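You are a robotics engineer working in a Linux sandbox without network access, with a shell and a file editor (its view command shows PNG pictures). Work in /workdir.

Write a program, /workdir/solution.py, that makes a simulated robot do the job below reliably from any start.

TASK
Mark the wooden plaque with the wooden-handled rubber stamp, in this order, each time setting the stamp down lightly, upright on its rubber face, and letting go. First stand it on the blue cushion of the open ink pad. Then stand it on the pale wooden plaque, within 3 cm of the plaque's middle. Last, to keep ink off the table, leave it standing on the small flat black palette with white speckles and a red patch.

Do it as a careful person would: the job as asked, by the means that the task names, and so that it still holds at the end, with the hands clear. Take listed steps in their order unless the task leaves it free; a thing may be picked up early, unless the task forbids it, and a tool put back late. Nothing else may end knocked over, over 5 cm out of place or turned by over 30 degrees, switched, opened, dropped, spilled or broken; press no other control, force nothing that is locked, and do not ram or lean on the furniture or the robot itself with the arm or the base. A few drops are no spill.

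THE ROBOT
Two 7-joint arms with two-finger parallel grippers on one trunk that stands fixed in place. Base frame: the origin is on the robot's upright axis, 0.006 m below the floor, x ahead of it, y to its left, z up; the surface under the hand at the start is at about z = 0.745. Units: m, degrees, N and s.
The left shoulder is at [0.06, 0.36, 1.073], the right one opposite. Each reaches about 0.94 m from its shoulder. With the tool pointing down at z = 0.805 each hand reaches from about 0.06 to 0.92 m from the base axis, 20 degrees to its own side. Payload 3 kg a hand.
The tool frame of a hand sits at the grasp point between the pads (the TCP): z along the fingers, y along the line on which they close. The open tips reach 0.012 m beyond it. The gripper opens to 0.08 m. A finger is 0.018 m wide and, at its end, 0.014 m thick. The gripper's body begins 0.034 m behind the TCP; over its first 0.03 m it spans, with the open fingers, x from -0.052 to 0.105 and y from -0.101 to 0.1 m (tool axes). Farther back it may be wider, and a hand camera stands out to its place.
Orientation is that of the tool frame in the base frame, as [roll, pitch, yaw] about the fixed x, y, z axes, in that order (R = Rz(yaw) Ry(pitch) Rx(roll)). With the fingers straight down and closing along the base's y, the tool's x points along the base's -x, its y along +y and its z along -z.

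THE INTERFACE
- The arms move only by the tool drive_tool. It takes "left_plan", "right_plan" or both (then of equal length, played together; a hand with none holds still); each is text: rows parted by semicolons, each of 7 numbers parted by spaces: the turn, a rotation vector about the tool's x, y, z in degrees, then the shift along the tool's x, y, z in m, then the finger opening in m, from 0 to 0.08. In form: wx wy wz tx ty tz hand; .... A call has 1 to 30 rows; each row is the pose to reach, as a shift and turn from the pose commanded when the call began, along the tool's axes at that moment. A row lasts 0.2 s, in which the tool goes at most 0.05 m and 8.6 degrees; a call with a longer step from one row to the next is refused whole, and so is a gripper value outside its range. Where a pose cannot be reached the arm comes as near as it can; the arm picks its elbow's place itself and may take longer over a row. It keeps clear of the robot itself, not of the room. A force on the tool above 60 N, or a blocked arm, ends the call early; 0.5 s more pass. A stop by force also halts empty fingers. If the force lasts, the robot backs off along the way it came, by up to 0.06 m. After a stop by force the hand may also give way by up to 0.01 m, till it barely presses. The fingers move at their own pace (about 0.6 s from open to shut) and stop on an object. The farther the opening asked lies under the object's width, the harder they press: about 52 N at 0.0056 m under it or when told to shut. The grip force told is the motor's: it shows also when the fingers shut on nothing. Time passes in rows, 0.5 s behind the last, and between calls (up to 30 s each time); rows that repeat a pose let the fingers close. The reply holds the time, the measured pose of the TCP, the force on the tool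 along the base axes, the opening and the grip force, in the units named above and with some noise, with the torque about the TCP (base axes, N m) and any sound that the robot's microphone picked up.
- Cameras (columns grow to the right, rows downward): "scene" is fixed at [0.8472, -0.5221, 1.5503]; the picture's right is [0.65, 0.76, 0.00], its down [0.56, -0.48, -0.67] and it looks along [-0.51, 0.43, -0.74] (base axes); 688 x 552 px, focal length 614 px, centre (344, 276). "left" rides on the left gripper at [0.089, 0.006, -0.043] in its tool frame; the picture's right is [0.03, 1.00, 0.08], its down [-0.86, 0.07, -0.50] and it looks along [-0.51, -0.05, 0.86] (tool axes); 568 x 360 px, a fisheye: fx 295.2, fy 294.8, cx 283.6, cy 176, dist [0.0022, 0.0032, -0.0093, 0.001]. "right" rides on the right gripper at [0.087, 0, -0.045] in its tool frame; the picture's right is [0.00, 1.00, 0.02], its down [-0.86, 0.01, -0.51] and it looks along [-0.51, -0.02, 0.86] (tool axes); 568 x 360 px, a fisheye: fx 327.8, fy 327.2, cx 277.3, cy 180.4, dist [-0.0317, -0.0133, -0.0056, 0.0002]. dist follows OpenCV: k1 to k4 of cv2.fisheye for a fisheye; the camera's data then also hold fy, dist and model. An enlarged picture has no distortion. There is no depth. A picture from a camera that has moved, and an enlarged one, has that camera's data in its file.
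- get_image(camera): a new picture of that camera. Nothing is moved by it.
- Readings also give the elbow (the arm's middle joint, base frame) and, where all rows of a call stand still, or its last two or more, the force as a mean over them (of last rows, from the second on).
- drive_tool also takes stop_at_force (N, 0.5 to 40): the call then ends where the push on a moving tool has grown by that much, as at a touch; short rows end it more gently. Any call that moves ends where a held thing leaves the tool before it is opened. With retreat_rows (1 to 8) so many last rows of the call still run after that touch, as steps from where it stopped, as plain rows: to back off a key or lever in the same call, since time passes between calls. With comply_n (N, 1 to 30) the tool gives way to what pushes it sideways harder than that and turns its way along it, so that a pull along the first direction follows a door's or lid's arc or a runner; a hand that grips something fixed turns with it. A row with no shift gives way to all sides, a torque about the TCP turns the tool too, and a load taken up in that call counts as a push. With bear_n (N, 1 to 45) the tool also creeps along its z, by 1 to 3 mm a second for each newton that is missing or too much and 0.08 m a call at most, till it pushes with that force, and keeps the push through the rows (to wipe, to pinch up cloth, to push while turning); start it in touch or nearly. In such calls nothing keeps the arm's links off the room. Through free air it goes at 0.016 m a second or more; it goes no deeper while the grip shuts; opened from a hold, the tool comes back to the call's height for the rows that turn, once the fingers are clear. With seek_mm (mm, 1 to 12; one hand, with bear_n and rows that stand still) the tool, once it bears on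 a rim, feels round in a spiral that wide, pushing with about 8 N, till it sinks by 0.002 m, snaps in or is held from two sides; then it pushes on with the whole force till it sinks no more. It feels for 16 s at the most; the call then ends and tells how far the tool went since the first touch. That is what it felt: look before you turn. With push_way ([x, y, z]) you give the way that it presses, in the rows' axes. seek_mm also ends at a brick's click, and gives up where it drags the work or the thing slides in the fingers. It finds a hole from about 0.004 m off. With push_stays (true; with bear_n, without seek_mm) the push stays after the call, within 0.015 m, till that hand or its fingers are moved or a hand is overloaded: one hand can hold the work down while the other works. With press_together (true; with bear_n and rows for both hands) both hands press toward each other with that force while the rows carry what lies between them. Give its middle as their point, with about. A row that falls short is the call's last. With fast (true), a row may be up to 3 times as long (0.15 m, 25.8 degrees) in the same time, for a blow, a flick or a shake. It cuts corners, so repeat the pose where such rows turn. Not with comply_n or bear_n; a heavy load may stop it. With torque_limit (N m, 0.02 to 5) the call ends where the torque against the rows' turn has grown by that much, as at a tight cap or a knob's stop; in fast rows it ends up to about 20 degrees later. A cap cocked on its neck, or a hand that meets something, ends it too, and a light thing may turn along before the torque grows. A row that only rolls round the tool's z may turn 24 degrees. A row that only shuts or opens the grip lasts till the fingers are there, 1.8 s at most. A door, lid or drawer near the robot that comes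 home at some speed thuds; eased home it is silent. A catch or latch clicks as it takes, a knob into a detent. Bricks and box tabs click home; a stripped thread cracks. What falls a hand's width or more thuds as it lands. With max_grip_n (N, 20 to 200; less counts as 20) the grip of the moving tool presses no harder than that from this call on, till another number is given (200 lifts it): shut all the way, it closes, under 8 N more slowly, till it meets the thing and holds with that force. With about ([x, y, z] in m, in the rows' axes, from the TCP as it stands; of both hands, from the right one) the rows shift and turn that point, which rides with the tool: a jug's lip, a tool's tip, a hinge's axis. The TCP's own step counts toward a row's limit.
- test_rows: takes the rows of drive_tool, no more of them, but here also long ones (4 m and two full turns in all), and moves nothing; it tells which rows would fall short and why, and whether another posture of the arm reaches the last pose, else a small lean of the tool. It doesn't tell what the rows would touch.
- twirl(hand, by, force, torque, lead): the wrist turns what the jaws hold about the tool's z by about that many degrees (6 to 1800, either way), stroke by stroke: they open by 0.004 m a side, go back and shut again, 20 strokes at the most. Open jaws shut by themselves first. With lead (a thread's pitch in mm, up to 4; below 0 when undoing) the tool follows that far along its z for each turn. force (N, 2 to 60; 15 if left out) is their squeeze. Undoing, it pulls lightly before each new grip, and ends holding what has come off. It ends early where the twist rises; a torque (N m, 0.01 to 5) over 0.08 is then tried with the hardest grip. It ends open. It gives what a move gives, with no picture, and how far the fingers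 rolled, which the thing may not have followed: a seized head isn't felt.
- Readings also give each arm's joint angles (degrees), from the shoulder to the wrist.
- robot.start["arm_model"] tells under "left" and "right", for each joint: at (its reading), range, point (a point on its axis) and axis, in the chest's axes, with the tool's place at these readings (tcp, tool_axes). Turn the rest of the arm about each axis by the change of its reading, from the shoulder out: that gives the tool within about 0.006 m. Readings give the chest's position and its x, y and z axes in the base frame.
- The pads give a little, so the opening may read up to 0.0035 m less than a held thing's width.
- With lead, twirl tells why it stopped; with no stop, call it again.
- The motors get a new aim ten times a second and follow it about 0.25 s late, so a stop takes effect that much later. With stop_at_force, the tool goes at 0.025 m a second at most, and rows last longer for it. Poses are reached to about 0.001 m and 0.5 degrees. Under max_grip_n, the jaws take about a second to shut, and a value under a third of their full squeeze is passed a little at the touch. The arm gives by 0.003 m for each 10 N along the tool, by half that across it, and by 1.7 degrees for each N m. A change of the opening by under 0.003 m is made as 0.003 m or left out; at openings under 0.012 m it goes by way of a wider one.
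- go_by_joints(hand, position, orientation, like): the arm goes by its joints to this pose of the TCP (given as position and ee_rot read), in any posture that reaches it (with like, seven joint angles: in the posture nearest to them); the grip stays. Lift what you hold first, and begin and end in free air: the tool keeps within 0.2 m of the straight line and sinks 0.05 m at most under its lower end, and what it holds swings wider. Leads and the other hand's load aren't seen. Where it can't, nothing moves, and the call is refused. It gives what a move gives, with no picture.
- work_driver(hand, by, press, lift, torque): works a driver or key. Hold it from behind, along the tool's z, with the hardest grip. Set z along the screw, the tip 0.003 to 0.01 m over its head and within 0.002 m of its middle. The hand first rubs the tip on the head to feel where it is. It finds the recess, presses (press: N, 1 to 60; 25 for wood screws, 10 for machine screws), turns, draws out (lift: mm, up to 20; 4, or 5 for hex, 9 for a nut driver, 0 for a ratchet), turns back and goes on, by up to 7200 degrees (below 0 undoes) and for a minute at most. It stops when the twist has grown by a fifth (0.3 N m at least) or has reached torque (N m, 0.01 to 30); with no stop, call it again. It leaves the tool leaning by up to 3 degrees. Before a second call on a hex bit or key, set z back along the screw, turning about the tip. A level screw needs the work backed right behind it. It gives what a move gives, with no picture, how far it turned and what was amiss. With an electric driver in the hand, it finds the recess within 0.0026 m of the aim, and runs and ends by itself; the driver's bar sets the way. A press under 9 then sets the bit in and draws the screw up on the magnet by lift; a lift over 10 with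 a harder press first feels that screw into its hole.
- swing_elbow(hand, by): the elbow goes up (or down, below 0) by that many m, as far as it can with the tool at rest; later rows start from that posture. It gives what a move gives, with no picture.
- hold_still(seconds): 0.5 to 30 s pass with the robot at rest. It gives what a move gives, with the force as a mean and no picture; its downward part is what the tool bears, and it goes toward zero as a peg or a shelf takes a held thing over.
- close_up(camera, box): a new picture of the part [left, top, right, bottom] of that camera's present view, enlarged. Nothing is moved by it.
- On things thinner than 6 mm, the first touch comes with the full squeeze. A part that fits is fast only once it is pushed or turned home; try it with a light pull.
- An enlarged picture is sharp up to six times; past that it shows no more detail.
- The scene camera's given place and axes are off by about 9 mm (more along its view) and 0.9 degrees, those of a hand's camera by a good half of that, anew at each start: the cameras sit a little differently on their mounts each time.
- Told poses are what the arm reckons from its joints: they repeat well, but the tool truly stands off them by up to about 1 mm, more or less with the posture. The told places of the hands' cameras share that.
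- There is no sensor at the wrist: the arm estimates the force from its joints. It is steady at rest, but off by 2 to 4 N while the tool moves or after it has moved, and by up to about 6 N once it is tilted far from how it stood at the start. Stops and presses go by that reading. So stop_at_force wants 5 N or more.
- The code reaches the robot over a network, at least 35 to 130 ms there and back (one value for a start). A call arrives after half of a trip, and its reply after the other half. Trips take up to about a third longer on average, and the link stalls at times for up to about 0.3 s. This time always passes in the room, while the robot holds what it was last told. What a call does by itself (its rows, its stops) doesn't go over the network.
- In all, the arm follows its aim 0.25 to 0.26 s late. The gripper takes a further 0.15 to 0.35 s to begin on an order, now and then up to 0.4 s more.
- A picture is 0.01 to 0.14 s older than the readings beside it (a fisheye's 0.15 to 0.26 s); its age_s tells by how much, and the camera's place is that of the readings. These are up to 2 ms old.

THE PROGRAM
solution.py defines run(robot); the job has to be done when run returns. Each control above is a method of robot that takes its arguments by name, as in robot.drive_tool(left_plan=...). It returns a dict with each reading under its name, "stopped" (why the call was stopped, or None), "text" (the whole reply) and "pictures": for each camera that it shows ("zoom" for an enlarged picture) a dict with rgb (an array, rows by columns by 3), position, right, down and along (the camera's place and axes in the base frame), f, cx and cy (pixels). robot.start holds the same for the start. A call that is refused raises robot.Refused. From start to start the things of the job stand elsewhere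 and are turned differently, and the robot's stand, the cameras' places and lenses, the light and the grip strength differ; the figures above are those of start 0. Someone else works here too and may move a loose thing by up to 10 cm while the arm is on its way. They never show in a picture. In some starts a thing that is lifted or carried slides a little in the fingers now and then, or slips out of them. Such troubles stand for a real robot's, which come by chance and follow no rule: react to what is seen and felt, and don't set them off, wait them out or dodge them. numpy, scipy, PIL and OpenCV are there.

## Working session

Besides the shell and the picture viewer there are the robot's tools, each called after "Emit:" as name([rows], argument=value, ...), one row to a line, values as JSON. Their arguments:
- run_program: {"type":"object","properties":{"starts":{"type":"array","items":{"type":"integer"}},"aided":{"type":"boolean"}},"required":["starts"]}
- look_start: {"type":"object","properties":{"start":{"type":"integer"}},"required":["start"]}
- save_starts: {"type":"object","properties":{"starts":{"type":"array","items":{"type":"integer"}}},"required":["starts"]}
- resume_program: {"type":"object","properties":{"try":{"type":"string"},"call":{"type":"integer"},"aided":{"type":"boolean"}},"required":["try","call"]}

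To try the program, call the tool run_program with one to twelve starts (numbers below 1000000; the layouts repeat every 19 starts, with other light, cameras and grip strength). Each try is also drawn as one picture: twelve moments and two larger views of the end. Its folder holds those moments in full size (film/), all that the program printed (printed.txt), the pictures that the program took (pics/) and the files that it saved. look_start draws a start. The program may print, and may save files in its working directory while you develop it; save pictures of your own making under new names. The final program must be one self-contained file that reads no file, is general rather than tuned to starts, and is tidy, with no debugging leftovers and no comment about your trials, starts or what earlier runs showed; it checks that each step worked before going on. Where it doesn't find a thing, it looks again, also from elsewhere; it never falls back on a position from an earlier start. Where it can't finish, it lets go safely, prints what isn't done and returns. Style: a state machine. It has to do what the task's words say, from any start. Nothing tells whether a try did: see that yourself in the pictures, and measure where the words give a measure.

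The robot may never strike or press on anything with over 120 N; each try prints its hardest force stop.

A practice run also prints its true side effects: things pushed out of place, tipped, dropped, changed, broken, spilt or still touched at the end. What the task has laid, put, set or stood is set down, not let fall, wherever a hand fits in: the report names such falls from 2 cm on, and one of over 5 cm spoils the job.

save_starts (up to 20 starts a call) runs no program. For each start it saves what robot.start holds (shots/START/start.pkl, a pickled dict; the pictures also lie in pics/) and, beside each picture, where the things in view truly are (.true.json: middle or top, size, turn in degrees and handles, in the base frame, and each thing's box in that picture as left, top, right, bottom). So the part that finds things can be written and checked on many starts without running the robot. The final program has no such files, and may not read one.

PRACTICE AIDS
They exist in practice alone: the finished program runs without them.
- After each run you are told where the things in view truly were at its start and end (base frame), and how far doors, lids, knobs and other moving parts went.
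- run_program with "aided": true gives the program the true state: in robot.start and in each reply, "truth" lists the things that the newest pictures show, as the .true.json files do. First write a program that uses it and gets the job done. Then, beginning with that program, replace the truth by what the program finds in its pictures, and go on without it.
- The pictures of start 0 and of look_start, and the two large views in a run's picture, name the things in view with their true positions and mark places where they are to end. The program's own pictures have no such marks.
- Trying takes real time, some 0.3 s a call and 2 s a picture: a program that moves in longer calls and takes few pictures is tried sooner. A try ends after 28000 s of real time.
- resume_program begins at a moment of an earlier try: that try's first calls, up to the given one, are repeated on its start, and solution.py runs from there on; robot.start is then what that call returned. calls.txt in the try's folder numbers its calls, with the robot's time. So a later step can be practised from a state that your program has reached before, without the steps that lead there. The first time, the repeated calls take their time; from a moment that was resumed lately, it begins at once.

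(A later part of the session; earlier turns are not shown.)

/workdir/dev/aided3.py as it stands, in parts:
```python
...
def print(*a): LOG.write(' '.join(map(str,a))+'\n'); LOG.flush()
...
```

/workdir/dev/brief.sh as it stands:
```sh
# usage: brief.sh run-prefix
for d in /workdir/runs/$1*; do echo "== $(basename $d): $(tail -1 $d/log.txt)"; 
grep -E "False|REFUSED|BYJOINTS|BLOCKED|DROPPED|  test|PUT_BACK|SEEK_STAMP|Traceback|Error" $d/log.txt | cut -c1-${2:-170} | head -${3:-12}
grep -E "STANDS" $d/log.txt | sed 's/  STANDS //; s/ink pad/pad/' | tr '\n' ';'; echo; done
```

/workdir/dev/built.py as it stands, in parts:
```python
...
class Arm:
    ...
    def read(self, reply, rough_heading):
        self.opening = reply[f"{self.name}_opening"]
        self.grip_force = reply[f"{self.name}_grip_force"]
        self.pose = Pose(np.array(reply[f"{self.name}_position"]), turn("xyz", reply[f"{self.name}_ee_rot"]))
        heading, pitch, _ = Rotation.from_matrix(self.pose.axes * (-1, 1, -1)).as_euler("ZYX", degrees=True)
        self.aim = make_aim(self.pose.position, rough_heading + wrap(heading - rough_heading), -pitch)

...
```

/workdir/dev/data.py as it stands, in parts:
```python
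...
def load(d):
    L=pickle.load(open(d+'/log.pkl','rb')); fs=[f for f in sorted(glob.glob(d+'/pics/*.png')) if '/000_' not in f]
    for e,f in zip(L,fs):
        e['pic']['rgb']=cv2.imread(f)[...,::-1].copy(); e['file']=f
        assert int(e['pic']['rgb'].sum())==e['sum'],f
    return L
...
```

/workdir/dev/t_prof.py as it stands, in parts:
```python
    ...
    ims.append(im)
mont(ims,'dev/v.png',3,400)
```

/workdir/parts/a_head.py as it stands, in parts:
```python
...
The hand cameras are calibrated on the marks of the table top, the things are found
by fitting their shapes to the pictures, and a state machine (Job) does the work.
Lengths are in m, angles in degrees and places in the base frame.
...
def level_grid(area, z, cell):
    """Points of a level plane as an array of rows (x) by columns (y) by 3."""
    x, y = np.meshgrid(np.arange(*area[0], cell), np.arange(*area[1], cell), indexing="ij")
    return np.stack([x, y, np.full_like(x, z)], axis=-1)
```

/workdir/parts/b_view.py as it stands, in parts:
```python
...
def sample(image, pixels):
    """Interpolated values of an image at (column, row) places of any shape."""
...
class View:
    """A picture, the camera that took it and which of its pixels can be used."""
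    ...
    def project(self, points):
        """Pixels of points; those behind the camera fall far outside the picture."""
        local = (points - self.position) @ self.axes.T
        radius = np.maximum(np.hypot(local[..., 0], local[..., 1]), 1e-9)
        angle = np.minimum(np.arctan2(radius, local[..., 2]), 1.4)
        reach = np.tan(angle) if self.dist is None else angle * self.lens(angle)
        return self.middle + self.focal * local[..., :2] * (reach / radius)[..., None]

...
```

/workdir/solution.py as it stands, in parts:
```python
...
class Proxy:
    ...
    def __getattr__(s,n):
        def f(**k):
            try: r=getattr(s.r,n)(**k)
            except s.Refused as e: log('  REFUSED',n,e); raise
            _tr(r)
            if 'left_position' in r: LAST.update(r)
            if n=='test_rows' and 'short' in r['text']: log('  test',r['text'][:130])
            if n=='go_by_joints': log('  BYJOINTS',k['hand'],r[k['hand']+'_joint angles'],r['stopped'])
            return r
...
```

Emit:
run_program(starts=[1,2,3,4,6,7,8,9,10,11,13,14], aided=true)

```text
start 1: the program ran to its end; ended at 154 s after 74 calls; force stops 0; side effects: none; picture: runs/010_start1/film.png
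truly, at the start (base frame, m): rubber stamp middle [0.484, -0.087, 0.788], turned -101.0 degrees; ink pad top [0.406, 0.008, 0.763], turned 86.0 degrees; wooden plaque middle [0.411, -0.233, 0.757], turned 161.0 degrees; black paint palette middle [0.648, -0.075, 0.754], turned 38.0 degrees; ink pad middle [0.37, 0.011, 0.757], turned 86.0 degrees; bottle cap middle [0.734, -0.557, 0.923], turned -138.0 degrees; yellow bowl middle [0.567, -0.369, 0.768], turned -37.0 degrees; foiled card token middle [0.6, 0.166, 0.751], turned -62.0 degrees; glue stick cap middle [0.675, -0.614, 0.835], turned -67.0 degrees; bead jar middle [0.711, -0.35, 0.797], turned -67.0 degrees; index card middle [0.572, -0.551, 0.75], its own corners [[0.535, -0.487, 0.75], [0.534, -0.614, 0.75], [0.61, -0.615, 0.75], [0.611, -0.488, 0.75]], 100% lying open; water bottle middle [0.734, -0.557, 0.838], turned -138.0 degrees; paint brush middle [0.627, -0.27, 0.755], turned 0.0 degrees; foiled card token middle [0.717, 0.115, 0.751], turned -74.0 degrees; paint pot middle [0.598, -0.176, 0.769], turned -89.0 degrees; glue stick middle [0.675, -0.614, 0.794], turned -67.0 degrees
truly, at the end (base frame, m): rubber stamp middle [0.647, -0.076, 0.798], turned -46.0 degrees; ink pad top [0.406, 0.008, 0.763], turned 86.0 degrees; wooden plaque middle [0.411, -0.233, 0.757], turned 161.0 degrees; black paint palette middle [0.648, -0.075, 0.754], turned 38.0 degrees; index card middle [0.572, -0.551, 0.75], its own corners [[0.535, -0.487, 0.75], [0.534, -0.614, 0.75], [0.61, -0.615, 0.75], [0.611, -0.488, 0.75]], 100% lying open; yellow bowl middle [0.567, -0.369, 0.768], turned -37.0 degrees; bottle cap middle [0.734, -0.557, 0.923], turned -138.0 degrees; glue stick cap middle [0.675, -0.614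, 0.835], turned -67.0 degrees; index card pad middle [0.559, -0.685, 0.755], turned -98.0 degrees
truly, parts that move: embosser lever turns from -65 (shut) to 0 (open) degrees: -65 at the start, -65 to -65 on the way, -65 at the end; desk fan vanes turns from 0 (shut) to 180 (open) degrees: 0 at the start, 0 to 0 on the way, 0 at the end; desk fan speed dial turns from 0 (shut) to 120 (open) degrees: 0 at the start, 0 to 0 on the way, 0 at the end
The stamp stands on the ink pad.
The stamp stands on the plaque.
The stamp stands on the palette.

start 2: the program ran to its end; ended at 150 s after 75 calls; force stops 0; side effects: none; picture: runs/010_start2/film.png
truly, at the start (base frame, m): rubber stamp middle [0.373, -0.077, 0.787], turned -96.0 degrees; ink pad top [0.39, 0.29, 0.762], turned -161.0 degrees; wooden plaque middle [0.395, -0.186, 0.756], turned 101.0 degrees; black paint palette middle [0.643, -0.05, 0.752], turned -24.0 degrees; foiled card token middle [0.666, 0.235, 0.75], turned -100.0 degrees; embosser lever middle [0.779, 0.264, 0.89], turned to -65.0 degrees (shut -65.0, open 0.0); ink pad middle [0.402, 0.256, 0.756], turned -161.0 degrees; foiled card token middle [0.765, 0.175, 0.75], turned -130.0 degrees; paint pot middle [0.706, -0.237, 0.768], turned -67.0 degrees; paint brush middle [0.692, -0.302, 0.753], turned -6.0 degrees; yellow bowl middle [0.648, -0.4, 0.767], turned -57.0 degrees; bottle cap middle [0.772, -0.523, 0.921], turned -128.0 degrees; water jar middle [0.804, -0.165, 0.79], turned -90.0 degrees; bead jar middle [0.81, -0.404, 0.795], turned -125.0 degrees; varnish pot middle [0.938, 0.144, 0.77], turned -63.0 degrees; water bottle middle [0.772, -0.523, 0.837], turned -128.0 degrees
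truly, at the end (base frame, m): rubber stamp middle [0.644, -0.051, 0.796], turned -101.0 degrees; ink pad top [0.39, 0.29, 0.762], turned -161.0 degrees; wooden plaque middle [0.395, -0.186, 0.756], turned 101.0 degrees; black paint palette middle [0.643, -0.05, 0.752], turned -24.0 degrees; ink pad middle [0.402, 0.256, 0.756], turned -161.0 degrees
truly, parts that move: embosser lever turns from -65 (shut) to 0 (open) degrees: -65 at the start, -65 to -65 on the way, -65 at the end; desk fan vanes turns from 0 (shut) to 180 (open) degrees: 0 at the start, 0 to 0 on the way, 0 at the end; desk fan speed dial turns from 0 (shut) to 120 (open) degrees: 0 at the start, 0 to 0 on the way, 0 at the end; kitchen scale tare button slides from 0 (shut) to 2 (open) mm: -0 at the start, -0 to -0 on the way, -0 at the end
The stamp stands on the ink pad.
The stamp stands on the plaque.
The stamp stands on the palette.

start 3: the program ran to its end; ended at 152 s after 72 calls; force stops 0; side effects: none; picture: runs/010_start3/film.png
truly, at the start (base frame, m): rubber stamp middle [0.45, -0.064, 0.77], turned -113.0 degrees; ink pad top [0.629, 0.163, 0.745], turned 113.0 degrees; wooden plaque middle [0.537, -0.162, 0.739], turned -140.0 degrees; black paint palette middle [0.719, -0.026, 0.736], turned -69.0 degrees; ink pad middle [0.595, 0.149, 0.739], turned 113.0 degrees; paint brush middle [0.689, -0.24, 0.737], turned -9.0 degrees; paint pot middle [0.714, -0.179, 0.751], turned -118.0 degrees; embosser lever middle [0.86, 0.253, 0.874], turned to -65.0 degrees (shut -65.0, open 0.0); foiled card token middle [0.742, 0.142, 0.733], turned -74.0 degrees; yellow bowl middle [0.691, -0.391, 0.751], turned -63.0 degrees; foiled card token middle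 [0.826, 0.181, 0.733], turned -87.0 degrees; water jar middle [0.848, -0.221, 0.774], turned -63.0 degrees; bead jar middle [0.818, -0.361, 0.779], turned -55.0 degrees; index card middle [0.62, -0.545, 0.732], its own corners [[0.586, -0.479, 0.732], [0.578, -0.606, 0.732], [0.654, -0.611, 0.732], [0.661, -0.484, 0.732]], 100% lying open
truly, at the end (base frame, m): rubber stamp middle [0.719, -0.025, 0.78], turned -153.0 degrees; ink pad top [0.629, 0.163, 0.746], turned 113.0 degrees; wooden plaque middle [0.537, -0.162, 0.739], turned -140.0 degrees; black paint palette middle [0.719, -0.026, 0.736], turned -69.0 degrees
truly, parts that move: embosser lever turns from -65 (shut) to 0 (open) degrees: -65 at the start, -65 to -65 on the way, -65 at the end; desk fan vanes turns from 0 (shut) to 180 (open) degrees: 0 at the start, 0 to 0 on the way, 0 at the end; desk fan speed dial turns from 0 (shut) to 120 (open) degrees: 0 at the start, 0 to 0 on the way, 0 at the end; kitchen scale tare button slides from 0 (shut) to 2 (open) mm: -0 at the start, -0 to -0 on the way, -0 at the end
The stamp stands on the ink pad.
The stamp stands on the plaque.
The stamp stands on the palette.

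start 4: the program ran to its end; ended at 151 s after 72 calls; force stops 0; side effects: none; picture: runs/010_start4/film.png
truly, at the start (base frame, m): rubber stamp middle [0.525, -0.076, 0.782], turned -89.0 degrees; ink pad top [0.564, 0.056, 0.757], turned -63.0 degrees; wooden plaque middle [0.613, -0.372, 0.751], turned 91.0 degrees; black paint palette middle [0.747, -0.042, 0.748], turned 50.0 degrees; ink pad middle [0.596, 0.072, 0.751], turned -63.0 degrees; foiled card token middle [0.739, 0.168, 0.745], turned -142.0 degrees; yellow bowl middle [0.745, -0.465, 0.762], turned -107.0 degrees; embosser lever middle [0.891, 0.212, 0.886], turned to -65.0 degrees (shut -65.0, open 0.0); bottle cap middle [0.846, -0.559, 0.916], turned -68.0 degrees; paint pot middle [0.771, -0.268, 0.763], turned -123.0 degrees; index card middle [0.699, -0.599, 0.743], its own corners [[0.661, -0.535, 0.743], [0.661, -0.662, 0.743], [0.737, -0.662, 0.743], [0.737, -0.535, 0.743]], 100% lying open; paint brush middle [0.796, -0.336, 0.748], turned 0.0 degrees; bead jar middle [0.84, -0.4, 0.79], turned -102.0 degrees; foiled card token middle [0.85, 0.131, 0.745], turned -86.0 degrees; water bottle middle [0.846, -0.559, 0.832], turned -68.0 degrees
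truly, at the end (base frame, m): rubber stamp middle [0.747, -0.042, 0.792], turned -46.0 degrees; ink pad top [0.564, 0.056, 0.757], turned -63.0 degrees; wooden plaque middle [0.613, -0.372, 0.751], turned 91.0 degrees; black paint palette middle [0.747, -0.042, 0.748], turned 50.0 degrees
truly, parts that move: embosser lever turns from -65 (shut) to 0 (open) degrees: -65 at the start, -65 to -65 on the way, -65 at the end; kitchen scale tare button slides from 0 (shut) to 2 (open) mm: -0 at the start, -0 to -0 on the way, -0 at the end; desk fan speed dial turns from 0 (shut) to 120 (open) degrees: 0 at the start, 0 to 0 on the way, 0 at the end; desk fan vanes turns from 0 (shut) to 180 (open) degrees: 0 at the start, 0 to 0 on the way, 0 at the end
The stamp stands on the ink pad.
The stamp stands on the plaque.
The stamp stands on the palette.

start 6: the program ran to its end; ended at 152 s after 73 calls; force stops 0; side effects: none; picture: runs/010_start6/film.png
truly, at the start (base frame, m): rubber stamp middle [0.452, 0.021, 0.778], turned -89.0 degrees; ink pad top [0.568, 0.37, 0.753], turned -171.0 degrees; wooden plaque middle [0.496, -0.359, 0.747], turned -106.0 degrees; black paint palette middle [0.735, 0.065, 0.744], turned 68.0 degrees; embosser lever middle [0.796, 0.315, 0.882], turned to -65.0 degrees (shut -65.0, open 0.0); ink pad middle [0.574, 0.335, 0.747], turned -171.0 degrees; paint pot middle [0.722, -0.142, 0.759], turned -96.0 degrees; foiled card token middle [0.714, 0.164, 0.741], turned -91.0 degrees; paint brush middle [0.731, -0.223, 0.745], turned -28.0 degrees; water jar middle [0.813, -0.129, 0.782], turned -107.0 degrees; foiled card token middle [0.777, 0.197, 0.741], turned -97.0 degrees; bottle cap middle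 [0.85, -0.413, 0.913], turned -53.0 degrees; yellow bowl middle [0.742, -0.375, 0.759], turned -33.0 degrees; bead jar middle [0.866, -0.285, 0.787], turned -77.0 degrees; varnish pot middle [0.867, 0.213, 0.762], turned -51.0 degrees; water bottle middle [0.85, -0.413, 0.828], turned -53.0 degrees
truly, at the end (base frame, m): rubber stamp middle [0.734, 0.067, 0.788], turned -35.0 degrees; ink pad top [0.569, 0.37, 0.754], turned -171.0 degrees; wooden plaque middle [0.496, -0.359, 0.747], turned -106.0 degrees; black paint palette middle [0.735, 0.065, 0.744], turned 68.0 degrees; ink pad middle [0.574, 0.335, 0.748], turned -171.0 degrees
truly, parts that move: embosser lever turns from -65 (shut) to 0 (open) degrees: -65 at the start, -65 to -65 on the way, -65 at the end; desk fan vanes turns from 0 (shut) to 180 (open) degrees: 0 at the start, 0 to 0 on the way, 0 at the end; desk fan speed dial turns from 0 (shut) to 120 (open) degrees: 0 at the start, 0 to 0 on the way, 0 at the end
The stamp stands on the ink pad.
The stamp stands on the plaque.
The stamp stands on the palette.

start 7: the program ran to its end; ended at 148 s after 72 calls; force stops 0; side effects: none; picture: runs/010_start7/film.png
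truly, at the start (base frame, m): rubber stamp middle [0.353, -0.21, 0.776], turned -74.0 degrees; ink pad top [0.419, 0.188, 0.751], turned 121.0 degrees; wooden plaque middle [0.447, -0.122, 0.745], turned 127.0 degrees; black paint palette middle [0.565, -0.052, 0.741], turned 99.0 degrees; desk fan vanes middle [0.918, 0.043, 1.002], turned to 0.0 degrees (shut 0.0, open 180.0); embosser lever middle [0.724, 0.349, 0.879], turned to -65.0 degrees (shut -65.0, open 0.0); yellow bowl middle [0.653, -0.289, 0.756], turned -123.0 degrees; paint brush middle [0.653, -0.205, 0.742], turned 21.0 degrees; foiled card token middle [0.655, 0.206, 0.739], turned -130.0 degrees; paint pot middle [0.673, -0.134, 0.757], turned -85.0 degrees; varnish pot middle [0.807, 0.25, 0.759], turned -104.0 degrees; foiled card token middle [0.596, 0.278, 0.739], turned -98.0 degrees; index card middle [0.639, -0.48, 0.737], its own corners [[0.593, -0.422, 0.737], [0.61, -0.548, 0.737], [0.685, -0.538, 0.737], [0.669, -0.412, 0.737]], 100% lying open; desk fan speed dial middle [0.89, 0.04, 0.784], turned to 0.0 degrees (shut 0.0, open 120.0); bead jar middle [0.764, -0.326, 0.784], turned -98.0 degrees; water jar middle [0.75, -0.084, 0.779], turned -49.0 degrees
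truly, at the end (base frame, m): rubber stamp middle [0.564, -0.053, 0.785], turned -4.0 degrees; ink pad top [0.419, 0.188, 0.751], turned 121.0 degrees; wooden plaque middle [0.447, -0.122, 0.745], turned 127.0 degrees; black paint palette middle [0.566, -0.053, 0.741], turned 99.0 degrees; ink pad middle [0.388, 0.169, 0.745], turned 121.0 degrees; embosser lever middle [0.724, 0.349, 0.879], turned to -65.0 degrees (shut -65.0, open 0.0)
truly, parts that move: desk fan vanes turns from 0 (shut) to 180 (open) degrees: 0 at the start, 0 to 0 on the way, 0 at the end; embosser lever turns from -65 (shut) to 0 (open) degrees: -65 at the start, -65 to -65 on the way, -65 at the end; desk fan speed dial turns from 0 (shut) to 120 (open) degrees: 0 at the start, 0 to 0 on the way, 0 at the end
The stamp stands on the ink pad.
The stamp stands on the plaque.
The stamp stands on the palette.

start 8: the program ran to its end; ended at 159 s after 73 calls; force stops 0; side effects: none; picture: runs/010_start8/film.png
truly, at the start (base frame, m): rubber stamp middle [0.337, 0.059, 0.77], turned -80.0 degrees; ink pad top [0.498, 0.168, 0.745], turned 42.0 degrees; wooden plaque middle [0.32, -0.145, 0.739], turned -167.0 degrees; black paint palette middle [0.613, -0.042, 0.736], turned 17.0 degrees; embosser lever middle [0.762, 0.248, 0.874], turned to -65.0 degrees (shut -65.0, open 0.0); paint pot middle [0.536, -0.18, 0.751], turned -51.0 degrees; foiled card token middle [0.635, 0.118, 0.733], turned -49.0 degrees; ink pad middle [0.474, 0.194, 0.739], turned 42.0 degrees; paint brush middle [0.649, -0.301, 0.736], turned 6.0 degrees; foiled card token middle [0.733, 0.177, 0.733], turned -93.0 degrees; water jar middle [0.752, -0.214, 0.774], turned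 -125.0 degrees; yellow bowl middle [0.504, -0.39, 0.751], turned -125.0 degrees; bead jar middle [0.682, -0.39, 0.779], turned -110.0 degrees; varnish pot middle [0.837, 0.099, 0.754], turned -39.0 degrees; crayon stub middle [0.747, -0.438, 0.735], turned -97.0 degrees; desk fan vanes middle [0.893, -0.09, 0.996], turned to 0.0 degrees (shut 0.0, open 180.0)
truly, at the end (base frame, m): rubber stamp middle [0.613, -0.041, 0.779], turned 124.0 degrees; ink pad top [0.498, 0.168, 0.745], turned 42.0 degrees; wooden plaque middle [0.32, -0.145, 0.739], turned -167.0 degrees; black paint palette middle [0.613, -0.042, 0.736], turned 17.0 degrees; yellow bowl middle [0.504, -0.39, 0.751], turned -125.0 degrees; index card middle [0.517, -0.548, 0.731], its own corners [[0.483, -0.482, 0.731], [0.475, -0.609, 0.731], [0.551, -0.614, 0.731], [0.559, -0.487, 0.731]], 100% lying open; bottle cap middle [0.707, -0.559, 0.905], turned -74.0 degrees; glue stick cap middle [0.63, -0.62, 0.809], turned -104.0 degrees; index card pad middle [0.496, -0.681, 0.737], turned -101.0 degrees; ink pad middle [0.474, 0.194, 0.739], turned 42.0 degrees; glue stick middle [0.63, -0.62, 0.772], turned -104.0 degrees
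truly, parts that move: embosser lever turns from -65 (shut) to 0 (open) degrees: -65 at the start, -65 to -65 on the way, -65 at the end; desk fan vanes turns from 0 (shut) to 180 (open) degrees: 0 at the start, 0 to 0 on the way, 0 at the end; desk fan speed dial turns from 0 (shut) to 120 (open) degrees: 0 at the start, 0 to 0 on the way, 0 at the end; kitchen scale tare button slides from 0 (shut) to 2 (open) mm: -0 at the start, -0 to -0 on the way, -0 at the end
The stamp stands on the ink pad.
The stamp stands on the plaque.
The stamp stands on the palette.

start 9: the program ran to its end; ended at 139 s after 71 calls; force stops 0; side effects: none; picture: runs/010_start9/film.png
truly, at the start (base frame, m): rubber stamp middle [0.318, 0.214, 0.775], turned -76.0 degrees; ink pad top [0.387, 0.372, 0.75], turned -84.0 degrees; wooden plaque middle [0.419, -0.052, 0.744], turned 26.0 degrees; black paint palette middle [0.61, 0.092, 0.74], turned -146.0 degrees; embosser lever middle [0.696, 0.459, 0.879], turned to -65.0 degrees (shut -65.0, open 0.0); paint pot middle [0.657, -0.022, 0.756], turned -64.0 degrees; foiled card token middle [0.574, 0.4, 0.738], turned -109.0 degrees; ink pad middle [0.423, 0.376, 0.744], turned -84.0 degrees; water jar middle [0.777, -0.021, 0.778], turned -48.0 degrees; paint brush middle [0.686, -0.101, 0.741], turned -9.0 degrees; desk fan vanes middle [0.902, 0.161, 1.001], turned to 0.0 degrees (shut 0.0, open 180.0); foiled card token middle [0.651, 0.333, 0.738], turned -107.0 degrees; yellow bowl middle [0.618, -0.2, 0.756], turned -83.0 degrees; bead jar middle [0.783, -0.227, 0.783], turned -86.0 degrees; varnish pot middle [0.748, 0.384, 0.758], turned -137.0 degrees; desk fan speed dial middle [0.874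, 0.158, 0.783], turned to 0.0 degrees (shut 0.0, open 120.0)
truly, at the end (base frame, m): rubber stamp middle [0.61, 0.092, 0.784], turned -74.0 degrees; ink pad top [0.387, 0.372, 0.75], turned -84.0 degrees; wooden plaque middle [0.419, -0.052, 0.744], turned 26.0 degrees; black paint palette middle [0.61, 0.092, 0.74], turned -146.0 degrees; ink pad middle [0.423, 0.376, 0.744], turned -84.0 degrees; embosser lever middle [0.696, 0.459, 0.879], turned to -65.0 degrees (shut -65.0, open 0.0); foiled card token middle [0.574, 0.4, 0.738], turned -109.0 degrees
truly, parts that move: embosser lever turns from -65 (shut) to 0 (open) degrees: -65 at the start, -65 to -65 on the way, -65 at the end; desk fan vanes turns from 0 (shut) to 180 (open) degrees: 0 at the start, 0 to 0 on the way, 0 at the end; desk fan speed dial turns from 0 (shut) to 120 (open) degrees: 0 at the start, 0 to 0 on the way, 0 at the end; kitchen scale tare button slides from 0 (shut) to 2 (open) mm: -0 at the start, -0 to -0 on the way, -0 at the end
The stamp stands on the ink pad.
The stamp stands on the plaque.
The stamp stands on the palette.

start 10: the program ran to its end; ended at 151 s after 72 calls; force stops 0; side effects: none; picture: runs/010_start10/film.png
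truly, at the start (base frame, m): rubber stamp middle [0.369, -0.091, 0.773], turned -70.0 degrees; ink pad top [0.533, 0.305, 0.748], turned 55.0 degrees; wooden plaque middle [0.452, -0.274, 0.742], turned 147.0 degrees; black paint palette middle [0.57, 0.074, 0.739], turned 58.0 degrees; bottle cap middle [0.811, -0.342, 0.908], turned -112.0 degrees; yellow bowl middle [0.685, -0.298, 0.754], turned -133.0 degrees; water bottle middle [0.811, -0.342, 0.823], turned -112.0 degrees; ink pad middle [0.503, 0.325, 0.742], turned 55.0 degrees; bead jar middle [0.783, -0.254, 0.782], turned -115.0 degrees; foiled card token middle [0.623, 0.288, 0.736], turned -83.0 degrees; index card middle [0.669, -0.435, 0.735], its own corners [[0.622, -0.378, 0.735], [0.641, -0.503, 0.735], [0.716, -0.492, 0.735], [0.697, -0.366, 0.735]], 100% lying open; foiled card token middle [0.681, 0.258, 0.736], turned -82.0 degrees; embosser lever middle [0.735, 0.396, 0.877], turned to -65.0 degrees (shut -65.0, open 0.0); glue stick cap middle [0.867, -0.442, 0.817], turned -108.0 degrees; paint brush middle [0.749, -0.166, 0.74], turned 7.0 degrees; glue stick middle [0.867, -0.442, 0.777], turned -108.0 degrees
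truly, at the end (base frame, m): rubber stamp middle [0.569, 0.074, 0.783], turned -27.0 degrees; ink pad top [0.533, 0.305, 0.748], turned 55.0 degrees; wooden plaque middle [0.452, -0.274, 0.742], turned 147.0 degrees; black paint palette middle [0.57, 0.074, 0.739], turned 58.0 degrees; ink pad middle [0.503, 0.325, 0.742], turned 55.0 degrees; embosser lever middle [0.735, 0.396, 0.877], turned to -65.0 degrees (shut -65.0, open 0.0)
truly, parts that move: embosser lever turns from -65 (shut) to 0 (open) degrees: -65 at the start, -65 to -65 on the way, -65 at the end; desk fan vanes turns from 0 (shut) to 180 (open) degrees: 0 at the start, 0 to 0 on the way, 0 at the end; desk fan speed dial turns from 0 (shut) to 120 (open) degrees: 0 at the start, 0 to 0 on the way, 0 at the end
The stamp stands on the ink pad.
The stamp stands on the plaque.
The stamp stands on the palette.

start 11: the program ran to its end; ended at 159 s after 74 calls; force stops 0; side effects: none; picture: runs/010_start11/film.png
truly, at the start (base frame, m): rubber stamp middle [0.42, 0.059, 0.777], turned -80.0 degrees; ink pad top [0.379, 0.2, 0.752], turned -98.0 degrees; wooden plaque middle [0.421, -0.25, 0.746], turned 70.0 degrees; black paint palette middle [0.711, -0.122, 0.743], turned 126.0 degrees; embosser lever middle [0.783, 0.243, 0.881], turned to -65.0 degrees (shut -65.0, open 0.0); paint pot middle [0.616, -0.197, 0.758], turned -37.0 degrees; foiled card token middle [0.651, 0.142, 0.74], turned -91.0 degrees; yellow bowl middle [0.592, -0.4, 0.758], turned -83.0 degrees; paint brush middle [0.711, -0.323, 0.743], turned 4.0 degrees; foiled card token middle [0.766, 0.114, 0.74], turned -70.0 degrees; ink pad middle [0.414, 0.194, 0.746], turned -98.0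 degrees; water jar middle [0.817, -0.235, 0.781], turned -91.0 degrees; bead jar middle [0.768, -0.421, 0.786], turned -94.0 degrees; varnish pot middle [0.928, 0.13, 0.761], turned -117.0 degrees; water bottle middle [0.8, -0.503, 0.827], turned -63.0 degrees; crayon stub middle [0.964, 0.29, 0.751], turned -95.0 degrees
truly, at the end (base frame, m): rubber stamp middle [0.71, -0.123, 0.787], turned -137.0 degrees; ink pad top [0.379, 0.2, 0.752], turned -99.0 degrees; wooden plaque middle [0.421, -0.25, 0.746], turned 70.0 degrees; black paint palette middle [0.711, -0.122, 0.743], turned 126.0 degrees; ink pad middle [0.415, 0.194, 0.746], turned -99.0 degrees; yellow bowl middle [0.592, -0.4, 0.758], turned -83.0 degrees
truly, parts that move: embosser lever turns from -65 (shut) to 0 (open) degrees: -65 at the start, -65 to -65 on the way, -65 at the end; desk fan vanes turns from 0 (shut) to 180 (open) degrees: 0 at the start, 0 to 0 on the way, 0 at the end; desk fan speed dial turns from 0 (shut) to 120 (open) degrees: 0 at the start, 0 to 0 on the way, 0 at the end; kitchen scale tare button slides from 0 (shut) to 2 (open) mm: -0 at the start, -0 to -0 on the way, -0 at the end
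The stamp stands on the ink pad.
The stamp stands on the plaque.
The stamp stands on the palette.

start 13: the program ran to its end; ended at 151 s after 72 calls; force stops 0; side effects: none; picture: runs/010_start13/film.png
truly, at the start (base frame, m): rubber stamp middle [0.58, 0.062, 0.777], turned -84.0 degrees; ink pad top [0.496, 0.292, 0.752], turned 150.0 degrees; wooden plaque middle [0.43, -0.301, 0.746], turned 162.0 degrees; black paint palette middle [0.629, -0.059, 0.743], turned -119.0 degrees; embosser lever middle [0.76, 0.265, 0.881], turned to -65.0 degrees (shut -65.0, open 0.0); paint pot middle [0.629, -0.163, 0.758], turned -111.0 degrees; paint brush middle [0.628, -0.291, 0.743], turned -53.0 degrees; yellow bowl middle [0.612, -0.425, 0.757], turned -57.0 degrees; water jar middle [0.763, -0.188, 0.78], turned -55.0 degrees; bead jar middle [0.744, -0.355, 0.785], turned -98.0 degrees; foiled card token middle [0.59, 0.221, 0.74], turned -36.0 degrees; ink pad middle [0.478, 0.26, 0.746], turned 150.0 degrees; bottle cap middle [0.729, -0.491, 0.911], turned -106.0 degrees; foiled card token middle [0.681, 0.136, 0.74], turned -102.0 degrees; water bottle middle [0.729, -0.491, 0.827], turned -106.0 degrees; crayon stub middle [0.8, -0.417, 0.742], turned -79.0 degrees
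truly, at the end (base frame, m): rubber stamp middle [0.627, -0.059, 0.786], turned -28.0 degrees; ink pad top [0.496, 0.292, 0.752], turned 150.0 degrees; wooden plaque middle [0.43, -0.301, 0.746], turned 162.0 degrees; black paint palette middle [0.629, -0.059, 0.743], turned -119.0 degrees; ink pad middle [0.478, 0.26, 0.746], turned 150.0 degrees; index card middle [0.566, -0.546, 0.738], its own corners [[0.528, -0.482, 0.738], [0.528, -0.609, 0.738], [0.604, -0.609, 0.738], [0.604, -0.482, 0.738]], 100% lying open; bottle cap middle [0.729, -0.491, 0.911], turned -106.0 degrees; yellow bowl middle [0.612, -0.425, 0.757], turned -57.0 degrees; glue stick cap middle [0.673, -0.611, 0.823], turned -37.0 degrees; index card pad middle [0.553, -0.68, 0.743], turned -97.0 degrees
truly, parts that move: embosser lever turns from -65 (shut) to 0 (open) degrees: -65 at the start, -65 to -65 on the way, -65 at the end; kitchen scale tare button slides from 0 (shut) to 2 (open) mm: -0 at the start, -0 to -0 on the way, -0 at the end; desk fan vanes turns from 0 (shut) to 180 (open) degrees: 0 at the start, 0 to 0 on the way, 0 at the end; desk fan speed dial turns from 0 (shut) to 120 (open) degrees: 0 at the start, 0 to 0 on the way, 0 at the end
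The stamp stands on the ink pad.
The stamp stands on the plaque.
The stamp stands on the palette.

start 14: the program ran to its end; ended at 138 s after 71 calls; force stops 0; side effects: none; picture: runs/010_start14/film.png
truly, at the start (base frame, m): rubber stamp middle [0.6, 0.052, 0.775], turned -68.0 degrees; ink pad top [0.522, 0.416, 0.75], turned 122.0 degrees; wooden plaque middle [0.439, -0.192, 0.744], turned 97.0 degrees; black paint palette middle [0.671, 0.215, 0.741], turned -150.0 degrees; ink pad middle [0.491, 0.396, 0.744], turned 122.0 degrees; bottle cap middle [0.844, -0.234, 0.91], turned -135.0 degrees; yellow bowl middle [0.728, -0.135, 0.755], turned -41.0 degrees; embosser lever middle [0.779, 0.498, 0.879], turned to -65.0 degrees (shut -65.0, open 0.0); foiled card token middle [0.662, 0.437, 0.738], turned -140.0 degrees; paint brush middle [0.7, -0.026, 0.741], turned 15.0 degrees; paint pot middle [0.695, 0.041, 0.756], turned -73.0 degrees; water bottle middle [0.844, -0.234, 0.825], turned -135.0 degrees; bead jar middle [0.856, -0.108, 0.784], turned -78.0 degrees; index card middle [0.716, -0.333, 0.736], its own corners [[0.668, -0.276, 0.736], [0.688, -0.402, 0.736], [0.763, -0.39, 0.736], [0.744, -0.264, 0.736]], 100% lying open; foiled card token middle [0.798, 0.414, 0.738], turned -51.0 degrees; water jar middle [0.826, 0.087, 0.779], turned -35.0 degrees
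truly, at the end (base frame, m): rubber stamp middle [0.671, 0.217, 0.785], turned -61.0 degrees; ink pad top [0.522, 0.416, 0.75], turned 123.0 degrees; wooden plaque middle [0.439, -0.192, 0.744], turned 97.0 degrees; black paint palette middle [0.671, 0.215, 0.741], turned -150.0 degrees; ink pad middle [0.491, 0.397, 0.744], turned 123.0 degrees
truly, parts that move: embosser lever turns from -65 (shut) to 0 (open) degrees: -65 at the start, -65 to -65 on the way, -65 at the end; desk fan speed dial turns from 0 (shut) to 120 (open) degrees: 0 at the start, 0 to 0 on the way, 0 at the end; desk fan vanes turns from 0 (shut) to 180 (open) degrees: 0 at the start, 0 to 0 on the way, 0 at the end
The stamp stands on the ink pad.
The stamp stands on the plaque.
The stamp stands on the palette.
```

```bash
cd /workdir && sh dev/brief.sh 010; for d in runs/009* runs/010*; do echo "== $d"; grep -B1 HELD $d/log.txt | grep -v '^--' | paste - - | sed 's/  */ /g' | cut -c1-170 | awk '{ if ($7>2) print }'; done
```

```text
== 010_start1: END done 3 transfers 3 t 154.2
  move left BLOCKED [0.36 0.37 1.12 0.   0.  ] err [  -2.8 -185.3  -13.2   -9.     0.4] op 0.08 F [1.2, -1.3, -0.4] {} q [78.9, -51.2, -39.1, 147.4, -30.4, 78.0, 49.6] ['
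  BYJOINTS left [-3.7, -48.3, 1.4, 153.1, 1.2, 75.0, -3.3] None
pad True off 1.4 margin 14.2;plaque True off 1.1 margin 19.2;palette True off 0.9 margin 17.0;
== 010_start10: END done 3 transfers 3 t 150.8
pad True off 1.3 margin 13.7;plaque True off 1.6 margin 21.9;palette True off 0.5 margin 17.5;
== 010_start11: END done 3 transfers 3 t 158.7
  move left BLOCKED [0.36 0.37 1.12 0.   0.  ] err [   1.  -100.1   -8.1   -8.1   -0. ] op 0.0799 F [-0.2, 1.2, 1.3] {} q [40.1, -47.8, -19.4, 151.9, -14.6, 74.7, 22.7] [
  BYJOINTS left [-3.5, -48.2, 1.1, 153.0, 1.2, 75.1, -3.3] None
pad True off 2.1 margin 12.7;plaque True off 2.2 margin 25.7;palette True off 1.7 margin 16.1;
== 010_start13: END done 3 transfers 3 t 150.7
pad True off 0.9 margin 14.3;plaque True off 0.5 margin 21.4;palette True off 1.8 margin 17.7;
== 010_start14: END done 3 transfers 3 t 138.4
pad True off 1.2 margin 13.9;plaque True off 1.0 margin 23.7;palette True off 0.8 margin 18.5;
== 010_start2: END done 3 transfers 3 t 150.0
  test right hand would fall short: row 7, 9 (row 7: the arm would meet the other arm; short by 0.01 m and 2.0 degrees; no clear posture 
  test right hand would fall short: row 7, 9 (row 7: the arm would meet the other arm; short by 0.01 m and 2.0 degrees; no clear posture 
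  move left BLOCKED [0.36 0.37 1.12 0.   0.  ] err [  -3.  -196.7  -16.8  -27.8    0.5] op 0.08 F [0.0, 0.7, -0.7] {} q [58.8, -40.8, -23.0, 148.5, -15.7, 70.1, 18.5] ['t
  BYJOINTS left [-3.8, -48.1, 1.4, 152.9, 1.2, 75.3, -3.2] None
pad True off 0.7 margin 14.3;plaque True off 0.7 margin 22.4;palette True off 1.5 margin 16.3;
== 010_start3: END done 3 transfers 3 t 152.4
pad True off 2.5 margin 14.1;plaque True off 1.4 margin 21.8;palette True off 0.4 margin 17.9;
== 010_start4: END done 3 transfers 3 t 151.3
pad True off 1.1 margin 13.4;plaque True off 1.8 margin 25.7;palette True off 0.7 margin 17.3;
== 010_start6: END done 3 transfers 3 t 151.7
pad True off 0.9 margin 13.8;plaque True off 15.3 margin 16.9;palette True off 1.9 margin 15.1;
== 010_start7: END done 3 transfers 3 t 147.8
pad True off 0.3 margin 13.8;plaque True off 1.3 margin 23.3;palette True off 0.2 margin 16.1;
== 010_start8: END done 3 transfers 3 t 159.1
pad True off 1.0 margin 13.6;plaque True off 1.4 margin 26.7;palette True off 0.7 margin 14.6;
== 010_start9: END done 3 transfers 3 t 139.2
pad True off 1.3 margin 13.2;plaque True off 0.4 margin 25.7;palette True off 0.6 margin 14.2;
== runs/009_start0
== runs/009_start12
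== runs/009_start5
== runs/010_start1
== runs/010_start10
== runs/010_start11
== runs/010_start13
== runs/010_start14
== runs/010_start2
== runs/010_start3
== runs/010_start4
== runs/010_start6
== runs/010_start7
== runs/010_start8
== runs/010_start9
```

```bash
cd /workdir && grep -h -B3 -A2 BLOCKED runs/010_start1/log.txt runs/010_start11/log.txt runs/010_start2/log.txt | cut -c1-420; for d in runs/009* runs/010*; do echo -n "$(basename $d): "; grep -E "STATE GRASP|move.*0.025|TOUCHED" $d/log.txt | sed -E 's/.*op ([0-9.]+).*/\1/' | tr '\n' ' '; echo; done
```

```text
  SPOT plaque True 1 [ 0.412 -0.233  0.748] yaw 161 lean 0 0.53/1.00
  STANDS plaque True off 1.1 margin 19.2
STATE CHECK -> PLAN left t 110.6
  move left BLOCKED [0.36 0.37 1.12 0.   0.  ] err [  -2.8 -185.3  -13.2   -9.     0.4] op 0.08 F [1.2, -1.3, -0.4] {} q [78.9, -51.2, -39.1, 147.4, -30.4, 78.0, 49.6] ['the left forearm leant on something, up to 48 N', 'stops so far: 1', 'stopped in row 16 (left hand): the arm was blocked (forearm on something outside); the commanded pose is now the measured one']
  BYJOINTS left [-3.7, -48.3, 1.4, 153.1, 1.2, 75.0, -3.3] None
STATE PLAN -> APPROACH right t 119.2 grasp [ 0.412 -0.232  0.813 29.956  0.   ] land [ 0.646 -0.076  0.807 20.57  -0.   ]
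--
  SPOT plaque True 1 [ 0.422 -0.251  0.738] yaw 70 lean 0 0.53/1.00
  STANDS plaque True off 2.2 margin 25.7
STATE CHECK -> PLAN left t 114.4
  move left BLOCKED [0.36 0.37 1.12 0.   0.  ] err [   1.  -100.1   -8.1   -8.1   -0. ] op 0.0799 F [-0.2, 1.2, 1.3] {} q [40.1, -47.8, -19.4, 151.9, -14.6, 74.7, 22.7] ['the left forearm leant on something, up to 72 N', 'hardest press of base, trunk or arm so far: 71 N', 'stops so far: 1', 'stopped in row 20 (left hand): the arm was blocked; the commanded pose is now the measured one']
  BYJOINTS left [-3.5, -48.2, 1.1, 153.0, 1.2, 75.1, -3.3] None
STATE PLAN -> APPROACH right t 122.7 grasp [ 0.424 -0.251  0.803 36.591  0.   ] land [ 0.71  -0.122  0.796  8.547 -0.   ]
--
  SPOT plaque True 1 [ 0.395 -0.188  0.746] yaw 101 lean 0 0.53/1.00 0.24/0.67
  STANDS plaque True off 0.7 margin 22.4
STATE CHECK -> PLAN left t 107.5
  move left BLOCKED [0.36 0.37 1.12 0.   0.  ] err [  -3.  -196.7  -16.8  -27.8    0.5] op 0.08 F [0.0, 0.7, -0.7] {} q [58.8, -40.8, -23.0, 148.5, -15.7, 70.1, 18.5] ['the left forearm leant on something, up to 37 N', 'stops so far: 1', 'stopped in row 15 (left hand): the arm was blocked (forearm on something outside); the commanded pose is now the measured one']
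  BYJOINTS left [-3.8, -48.1, 1.4, 152.9, 1.2, 75.3, -3.2] None
STATE PLAN -> APPROACH right t 115.4 grasp [ 0.395 -0.189  0.811 47.084  0.   ] land [ 0.643 -0.05   0.805 12.59  -0.   ]
009_start0: 0.0276 0.0274 0.0274 0.0283 0.0283 0.0281 0.0274 0.0274 0.0271 
009_start12: 0.0286 0.0283 0.0283 0.0271 0.0271 0.0269 0.0278 0.0278 0.0278 
009_start5: 0.0273 0.0273 0.0273 0.0264 0.0264 0.0261 0.0264 0.0264 0.0264 
010_start1: 0.0272 0.0272 0.027 0.0272 0.0272 0.027 0.0275 0.0272 0.0272 
010_start10: 0.0265 0.0266 0.0265 0.0268 0.0266 0.0266 0.0272 0.0275 0.0274 
010_start11: 0.0272 0.0272 0.0269 0.0275 0.0272 0.0272 0.0272 0.0269 0.0269 
010_start13: 0.0278 0.0278 0.0276 0.0272 0.0272 0.027 0.0272 0.0276 0.0274 
010_start14: 0.0284 0.0284 0.0283 0.0275 0.0275 0.0274 0.0281 0.0279 0.0279 
010_start2: 0.028 0.028 0.0276 0.0264 0.0264 0.0264 0.0264 0.0264 0.0264 
010_start3: 0.0284 0.0284 0.0284 0.0284 0.0284 0.0282 0.0286 0.0286 0.0286 0.0286 0.0284 
010_start4: 0.0281 0.0281 0.0281 0.0278 0.0278 0.0276 0.0276 0.0276 0.0276 
010_start6: 0.0281 0.0281 0.0279 0.0281 0.0279 0.0277 0.0286 0.0288 0.0286 
010_start7: 0.0278 0.0275 0.0275 0.0278 0.0278 0.0278 0.0281 0.0281 0.0278 
010_start8: 0.0282 0.0282 0.0282 0.0279 0.0275 0.0275 0.0275 0.0275 0.0275 
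010_start9: 0.0265 0.0262 0.0262 0.0265 0.0265 0.0265 0.0275 0.0275 0.0275 
```

```bash
cd /workdir && cat > dev/fk.py <<'E'
import pickle, numpy as np
from scipy.spatial.transform import Rotation as R
S=pickle.load(open('/workdir/shots/0/start.pkl','rb'))
def fk(name,q):
    m=S['arm_model'][name]; pts=np.array(list(m['point'])+[m['tcp']],float); ax=np.array(m['axis'],float); d=np.radians(np.array(q)-m['at'])
    for i in range(7):
        r=R.from_rotvec(ax[i]*d[i]); pts[i+1:]=pts[i]+r.apply(pts[i+1:]-pts[i]); ax[i+1:]=r.apply(ax[i+1:]) if i<6 else ax[i+1:]
    return pts+S['chest position'],ax
if __name__=='__main__':
    np.set_printoptions(precision=3,suppress=True,linewidth=200)
    print(S['arm_model']['left'])
    for q in ([78.9, -51.2, -39.1, 147.4, -30.4, 78.0, 49.6],[40.1, -47.8, -19.4, 151.9, -14.6, 74.7, 22.7],[58.8, -40.8, -23.0, 148.5, -15.7, 70.1, 18.5],[22.1, -51.5, -18.7, 152.5, -15.3, 77.7, 13.4],[4.0, -48.2, -4.8, 152.9, -3.7, 75.3, 1.7]):
        p,a=fk('left',q); print(p[3],p[4],p[5],p[7])
E
python dev/fk.py; ls runs/010_start11/film; grep -n "" runs/010_start11/calls.txt | sed -n 55,62p | cut -c1-120
```

```text
{'at': [6.68, 15.82, 5.0, 113.7, -1.63, 50.49, 12.68], 'range': [[-164.0, 164.0], [-99.0, 99.0], [-164.0, 164.0], [6.0, 174.0], [-164.0, 164.0], [-33.0, 179.0], [-209.0, 119.0]], 'point': [[0.06, 0.36, 0.0], [0.06, 0.36, 0.0], [0.1455, 0.35, 0.304], [0.2232, 0.3336, 0.2816], [0.5643, 0.2599, 0.1013], [0.5643, 0.2599, 0.1013], [0.6503, 0.2406, -0.0056]], 'axis': [[0.0, 0.0, -1.0], [0.1163, 0.9932, 0.0], [-0.2707, 0.0317, -0.9621], [0.1993, 0.9797, -0.0238], [-0.7536, 0.1687, 0.6353], [0.2171, 0.9762, -0.0018], [-0.0007, 0.002, 1.0]], 'slides': [False, False, False, False, False, False, False], 'tcp': [0.6503, 0.2404, -0.1056], 'tool_axes':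 [[-1.0, -0.0025, -0.0007], [-0.0025, 1.0, -0.002], [0.0007, -0.002, -1.0]]}
[0.071 0.572 1.321] [0.31  0.261 1.313] [0.31  0.261 1.313] [0.357 0.185 1.107]
[-0.062  0.498  1.343] [0.286 0.316 1.319] [0.286 0.316 1.319] [0.361 0.27  1.112]
[0.01  0.504 1.362] [0.295 0.239 1.31 ] [0.295 0.239 1.31 ] [0.357 0.174 1.103]
[-0.114  0.459  1.331] [0.272 0.389 1.328] [0.272 0.389 1.328] [0.359 0.37  1.121]
[-0.12   0.38   1.345] [0.272 0.373 1.327] [0.272 0.373 1.327] [0.36  0.37  1.119]
00_0s.png
01_12s.png
02_20s.png
03_35s.png
04_58s.png
05_73s.png
06_84s.png
07_101s.png
08_121s.png
09_139s.png
10_149s.png
11_159s.png
55:55 114.4 s get_image
56:56 120.7 s drive_tool
57:57 122.7 s go_by_joints
58:58 122.8 s test_rows
59:59 125.7 s drive_tool
60:60 125.8 s get_image
61:61 131.6 s drive_tool
62:62 131.6 s get_image
```

View /workdir/runs/010_start11/film.png

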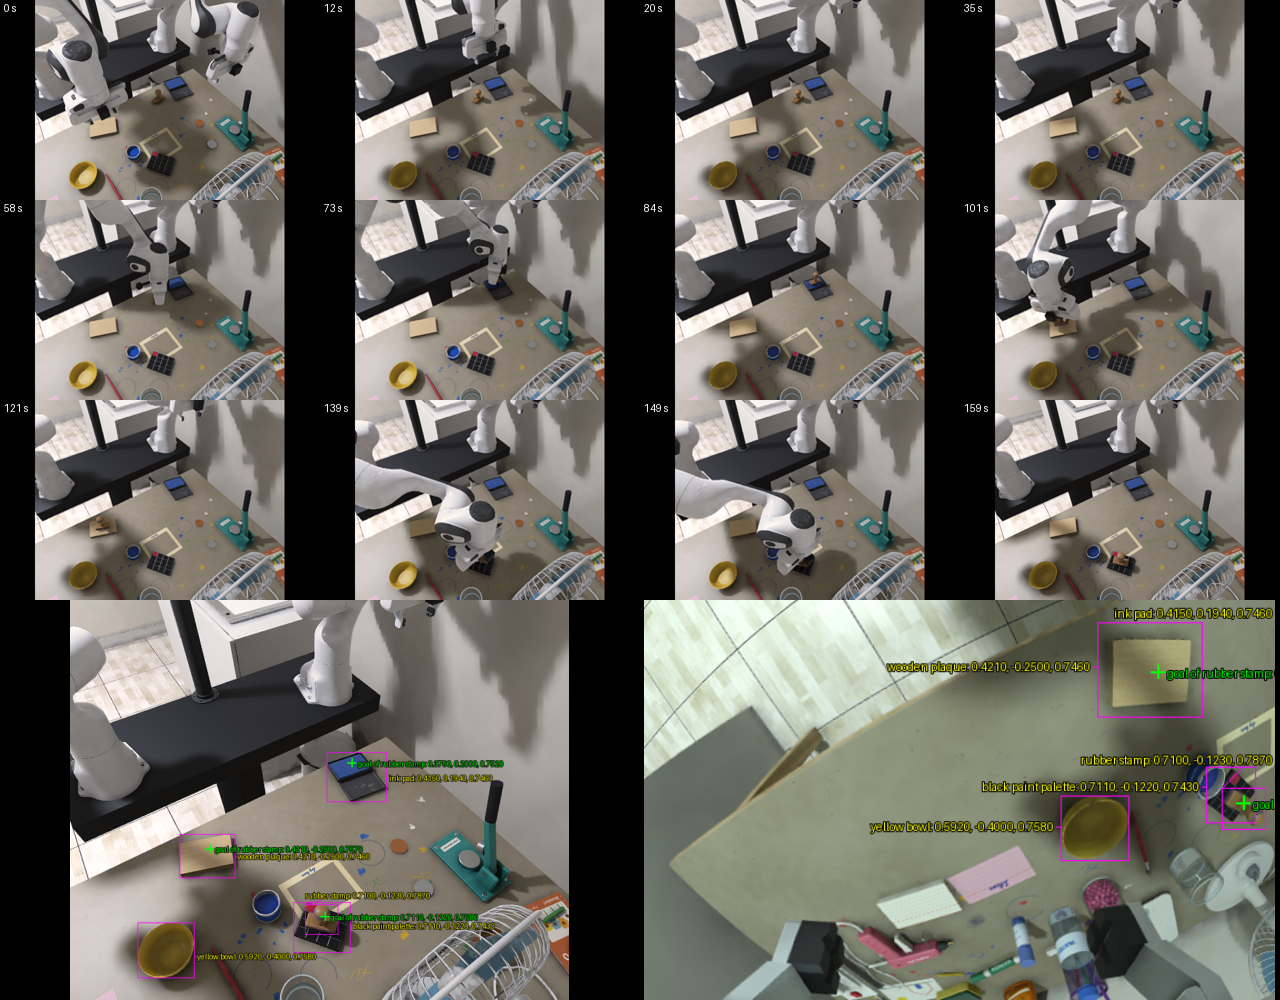

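```bash
cd /workdir && cat > dev/t_wall.py <<'E'
import pickle,sys,numpy as np,cv2
exec(open('parts/a_head.py').read()+open('parts/b_view.py').read())
tiles=[]
for s in range(19):
    S=pickle.load(open(f'shots/{s}/start.pkl','rb'))
    v=View('scene',S['pictures']['scene'])
    g=level_grid(((0.0,0.9),(0.3,0.9)),0.74,0.003)
    im=sample(v.rgb,v.project(g)); im=np.clip((im-im.mean())*1.8+128,0,255).astype(np.uint8).copy()
    for y in (0.4,0.5,0.6,0.7,0.8): cv2.line(im,(int((y-.3)/.003),0),(int((y-.3)/.003),300),(255,0,0) if y==0.5 else (0,200,0),1)
    cv2.putText(im,str(s),(170,20),0,0.6,(255,255,0),2)
    tiles.append(im[:300,:200])
    print(s,S['left_position'],S['left_elbow'],S['right_position'],S['right_elbow'])
tiles+= [tiles[0]*0]*2
cv2.imwrite('dev/v.png',np.vstack([np.hstack(tiles[i*7:i*7+7]) for i in range(3)])[...,::-1])
E
python dev/t_wall.py
```

```text
0 [0.6503, 0.2405, 0.9673] [0.2229, 0.334, 1.3549] [0.4925, -0.1942, 0.9653] [0.1072, -0.3389, 1.3949]
1 [0.481, 0.063, 1.0152] [0.1189, 0.3178, 1.391] [0.5135, -0.4138, 1.0524] [0.0619, -0.36, 1.3998]
2 [0.564, 0.1968, 0.9497] [0.173, 0.328, 1.378] [0.5245, -0.2455, 1.0453] [0.084, -0.3488, 1.399]
3 [0.5566, 0.2456, 1.0097] [0.1281, 0.343, 1.392] [0.4904, -0.1914, 0.9565] [0.112, -0.3371, 1.3948]
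4 [0.5788, 0.1711, 1.0208] [0.158, 0.3259, 1.383] [0.5431, -0.3935, 1.0125] [0.106, -0.3625, 1.3961]
5 [0.6675, 0.196, 0.9982] [0.2311, 0.32, 1.3479] [0.4878, -0.2272, 1.0406] [0.055, -0.3489, 1.3988]
6 [0.5512, 0.2617, 1.0186] [0.117, 0.3471, 1.3941] [0.5842, -0.166, 1.0458] [0.1551, -0.3259, 1.3841]
7 [0.6684, 0.1366, 1.0398] [0.2301, 0.301, 1.3459] [0.4573, -0.2658, 0.9412] [0.0759, -0.349, 1.3989]
8 [0.606, 0.2205, 0.9374] [0.207, 0.3311, 1.3631] [0.5638, -0.2148, 0.9415] [0.174, -0.3311, 1.378]
9 [0.4929, 0.4273, 1.0253] [0.0559, 0.3559, 1.4] [0.6312, -0.0107, 1.0393] [0.2329, -0.263, 1.332]
10 [0.5053, 0.194, 1.0094] [0.0951, 0.343, 1.397] [0.6179, -0.3256, 1.029] [0.1661, -0.3529, 1.3821]
11 [0.6208, 0.255, 0.9697] [0.198, 0.3381, 1.3681] [0.5189, -0.2443, 0.9568] [0.1242, -0.343, 1.3932]
12 [0.635, 0.2708, 0.9447] [0.219, 0.34, 1.3581] [0.5781, -0.3287, 1.0006] [0.1419, -0.3549, 1.3888]
13 [0.612, 0.2869, 1.0382] [0.161, 0.3481, 1.3831] [0.5439, -0.2324, 0.9546] [0.148, -0.338, 1.3871]
14 [0.5304, 0.3801, 1.0142] [0.092, 0.3599, 1.3981] [0.6125, -0.1225, 1.0257] [0.1941, -0.3082, 1.3658]
15 [0.5539, 0.2684, 0.9642] [0.145, 0.3449, 1.3881] [0.5, -0.2711, 1.051] [0.053, -0.353, 1.3991]
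16 [0.4619, 0.278, 0.9487] [0.0721, 0.3489, 1.3992] [0.5004, -0.1739, 0.9855] [0.1089, -0.3369, 1.3951]
17 [0.5471, 0.2638, 1.0195] [0.1119, 0.347, 1.395] [0.633, -0.2742, 0.9577] [0.211, -0.3411, 1.3621]
18 [0.578, 0.2142, 0.9964] [0.1581, 0.3341, 1.384] [0.5349, -0.3748, 0.9756] [0.1169, -0.361, 1.3949]
```

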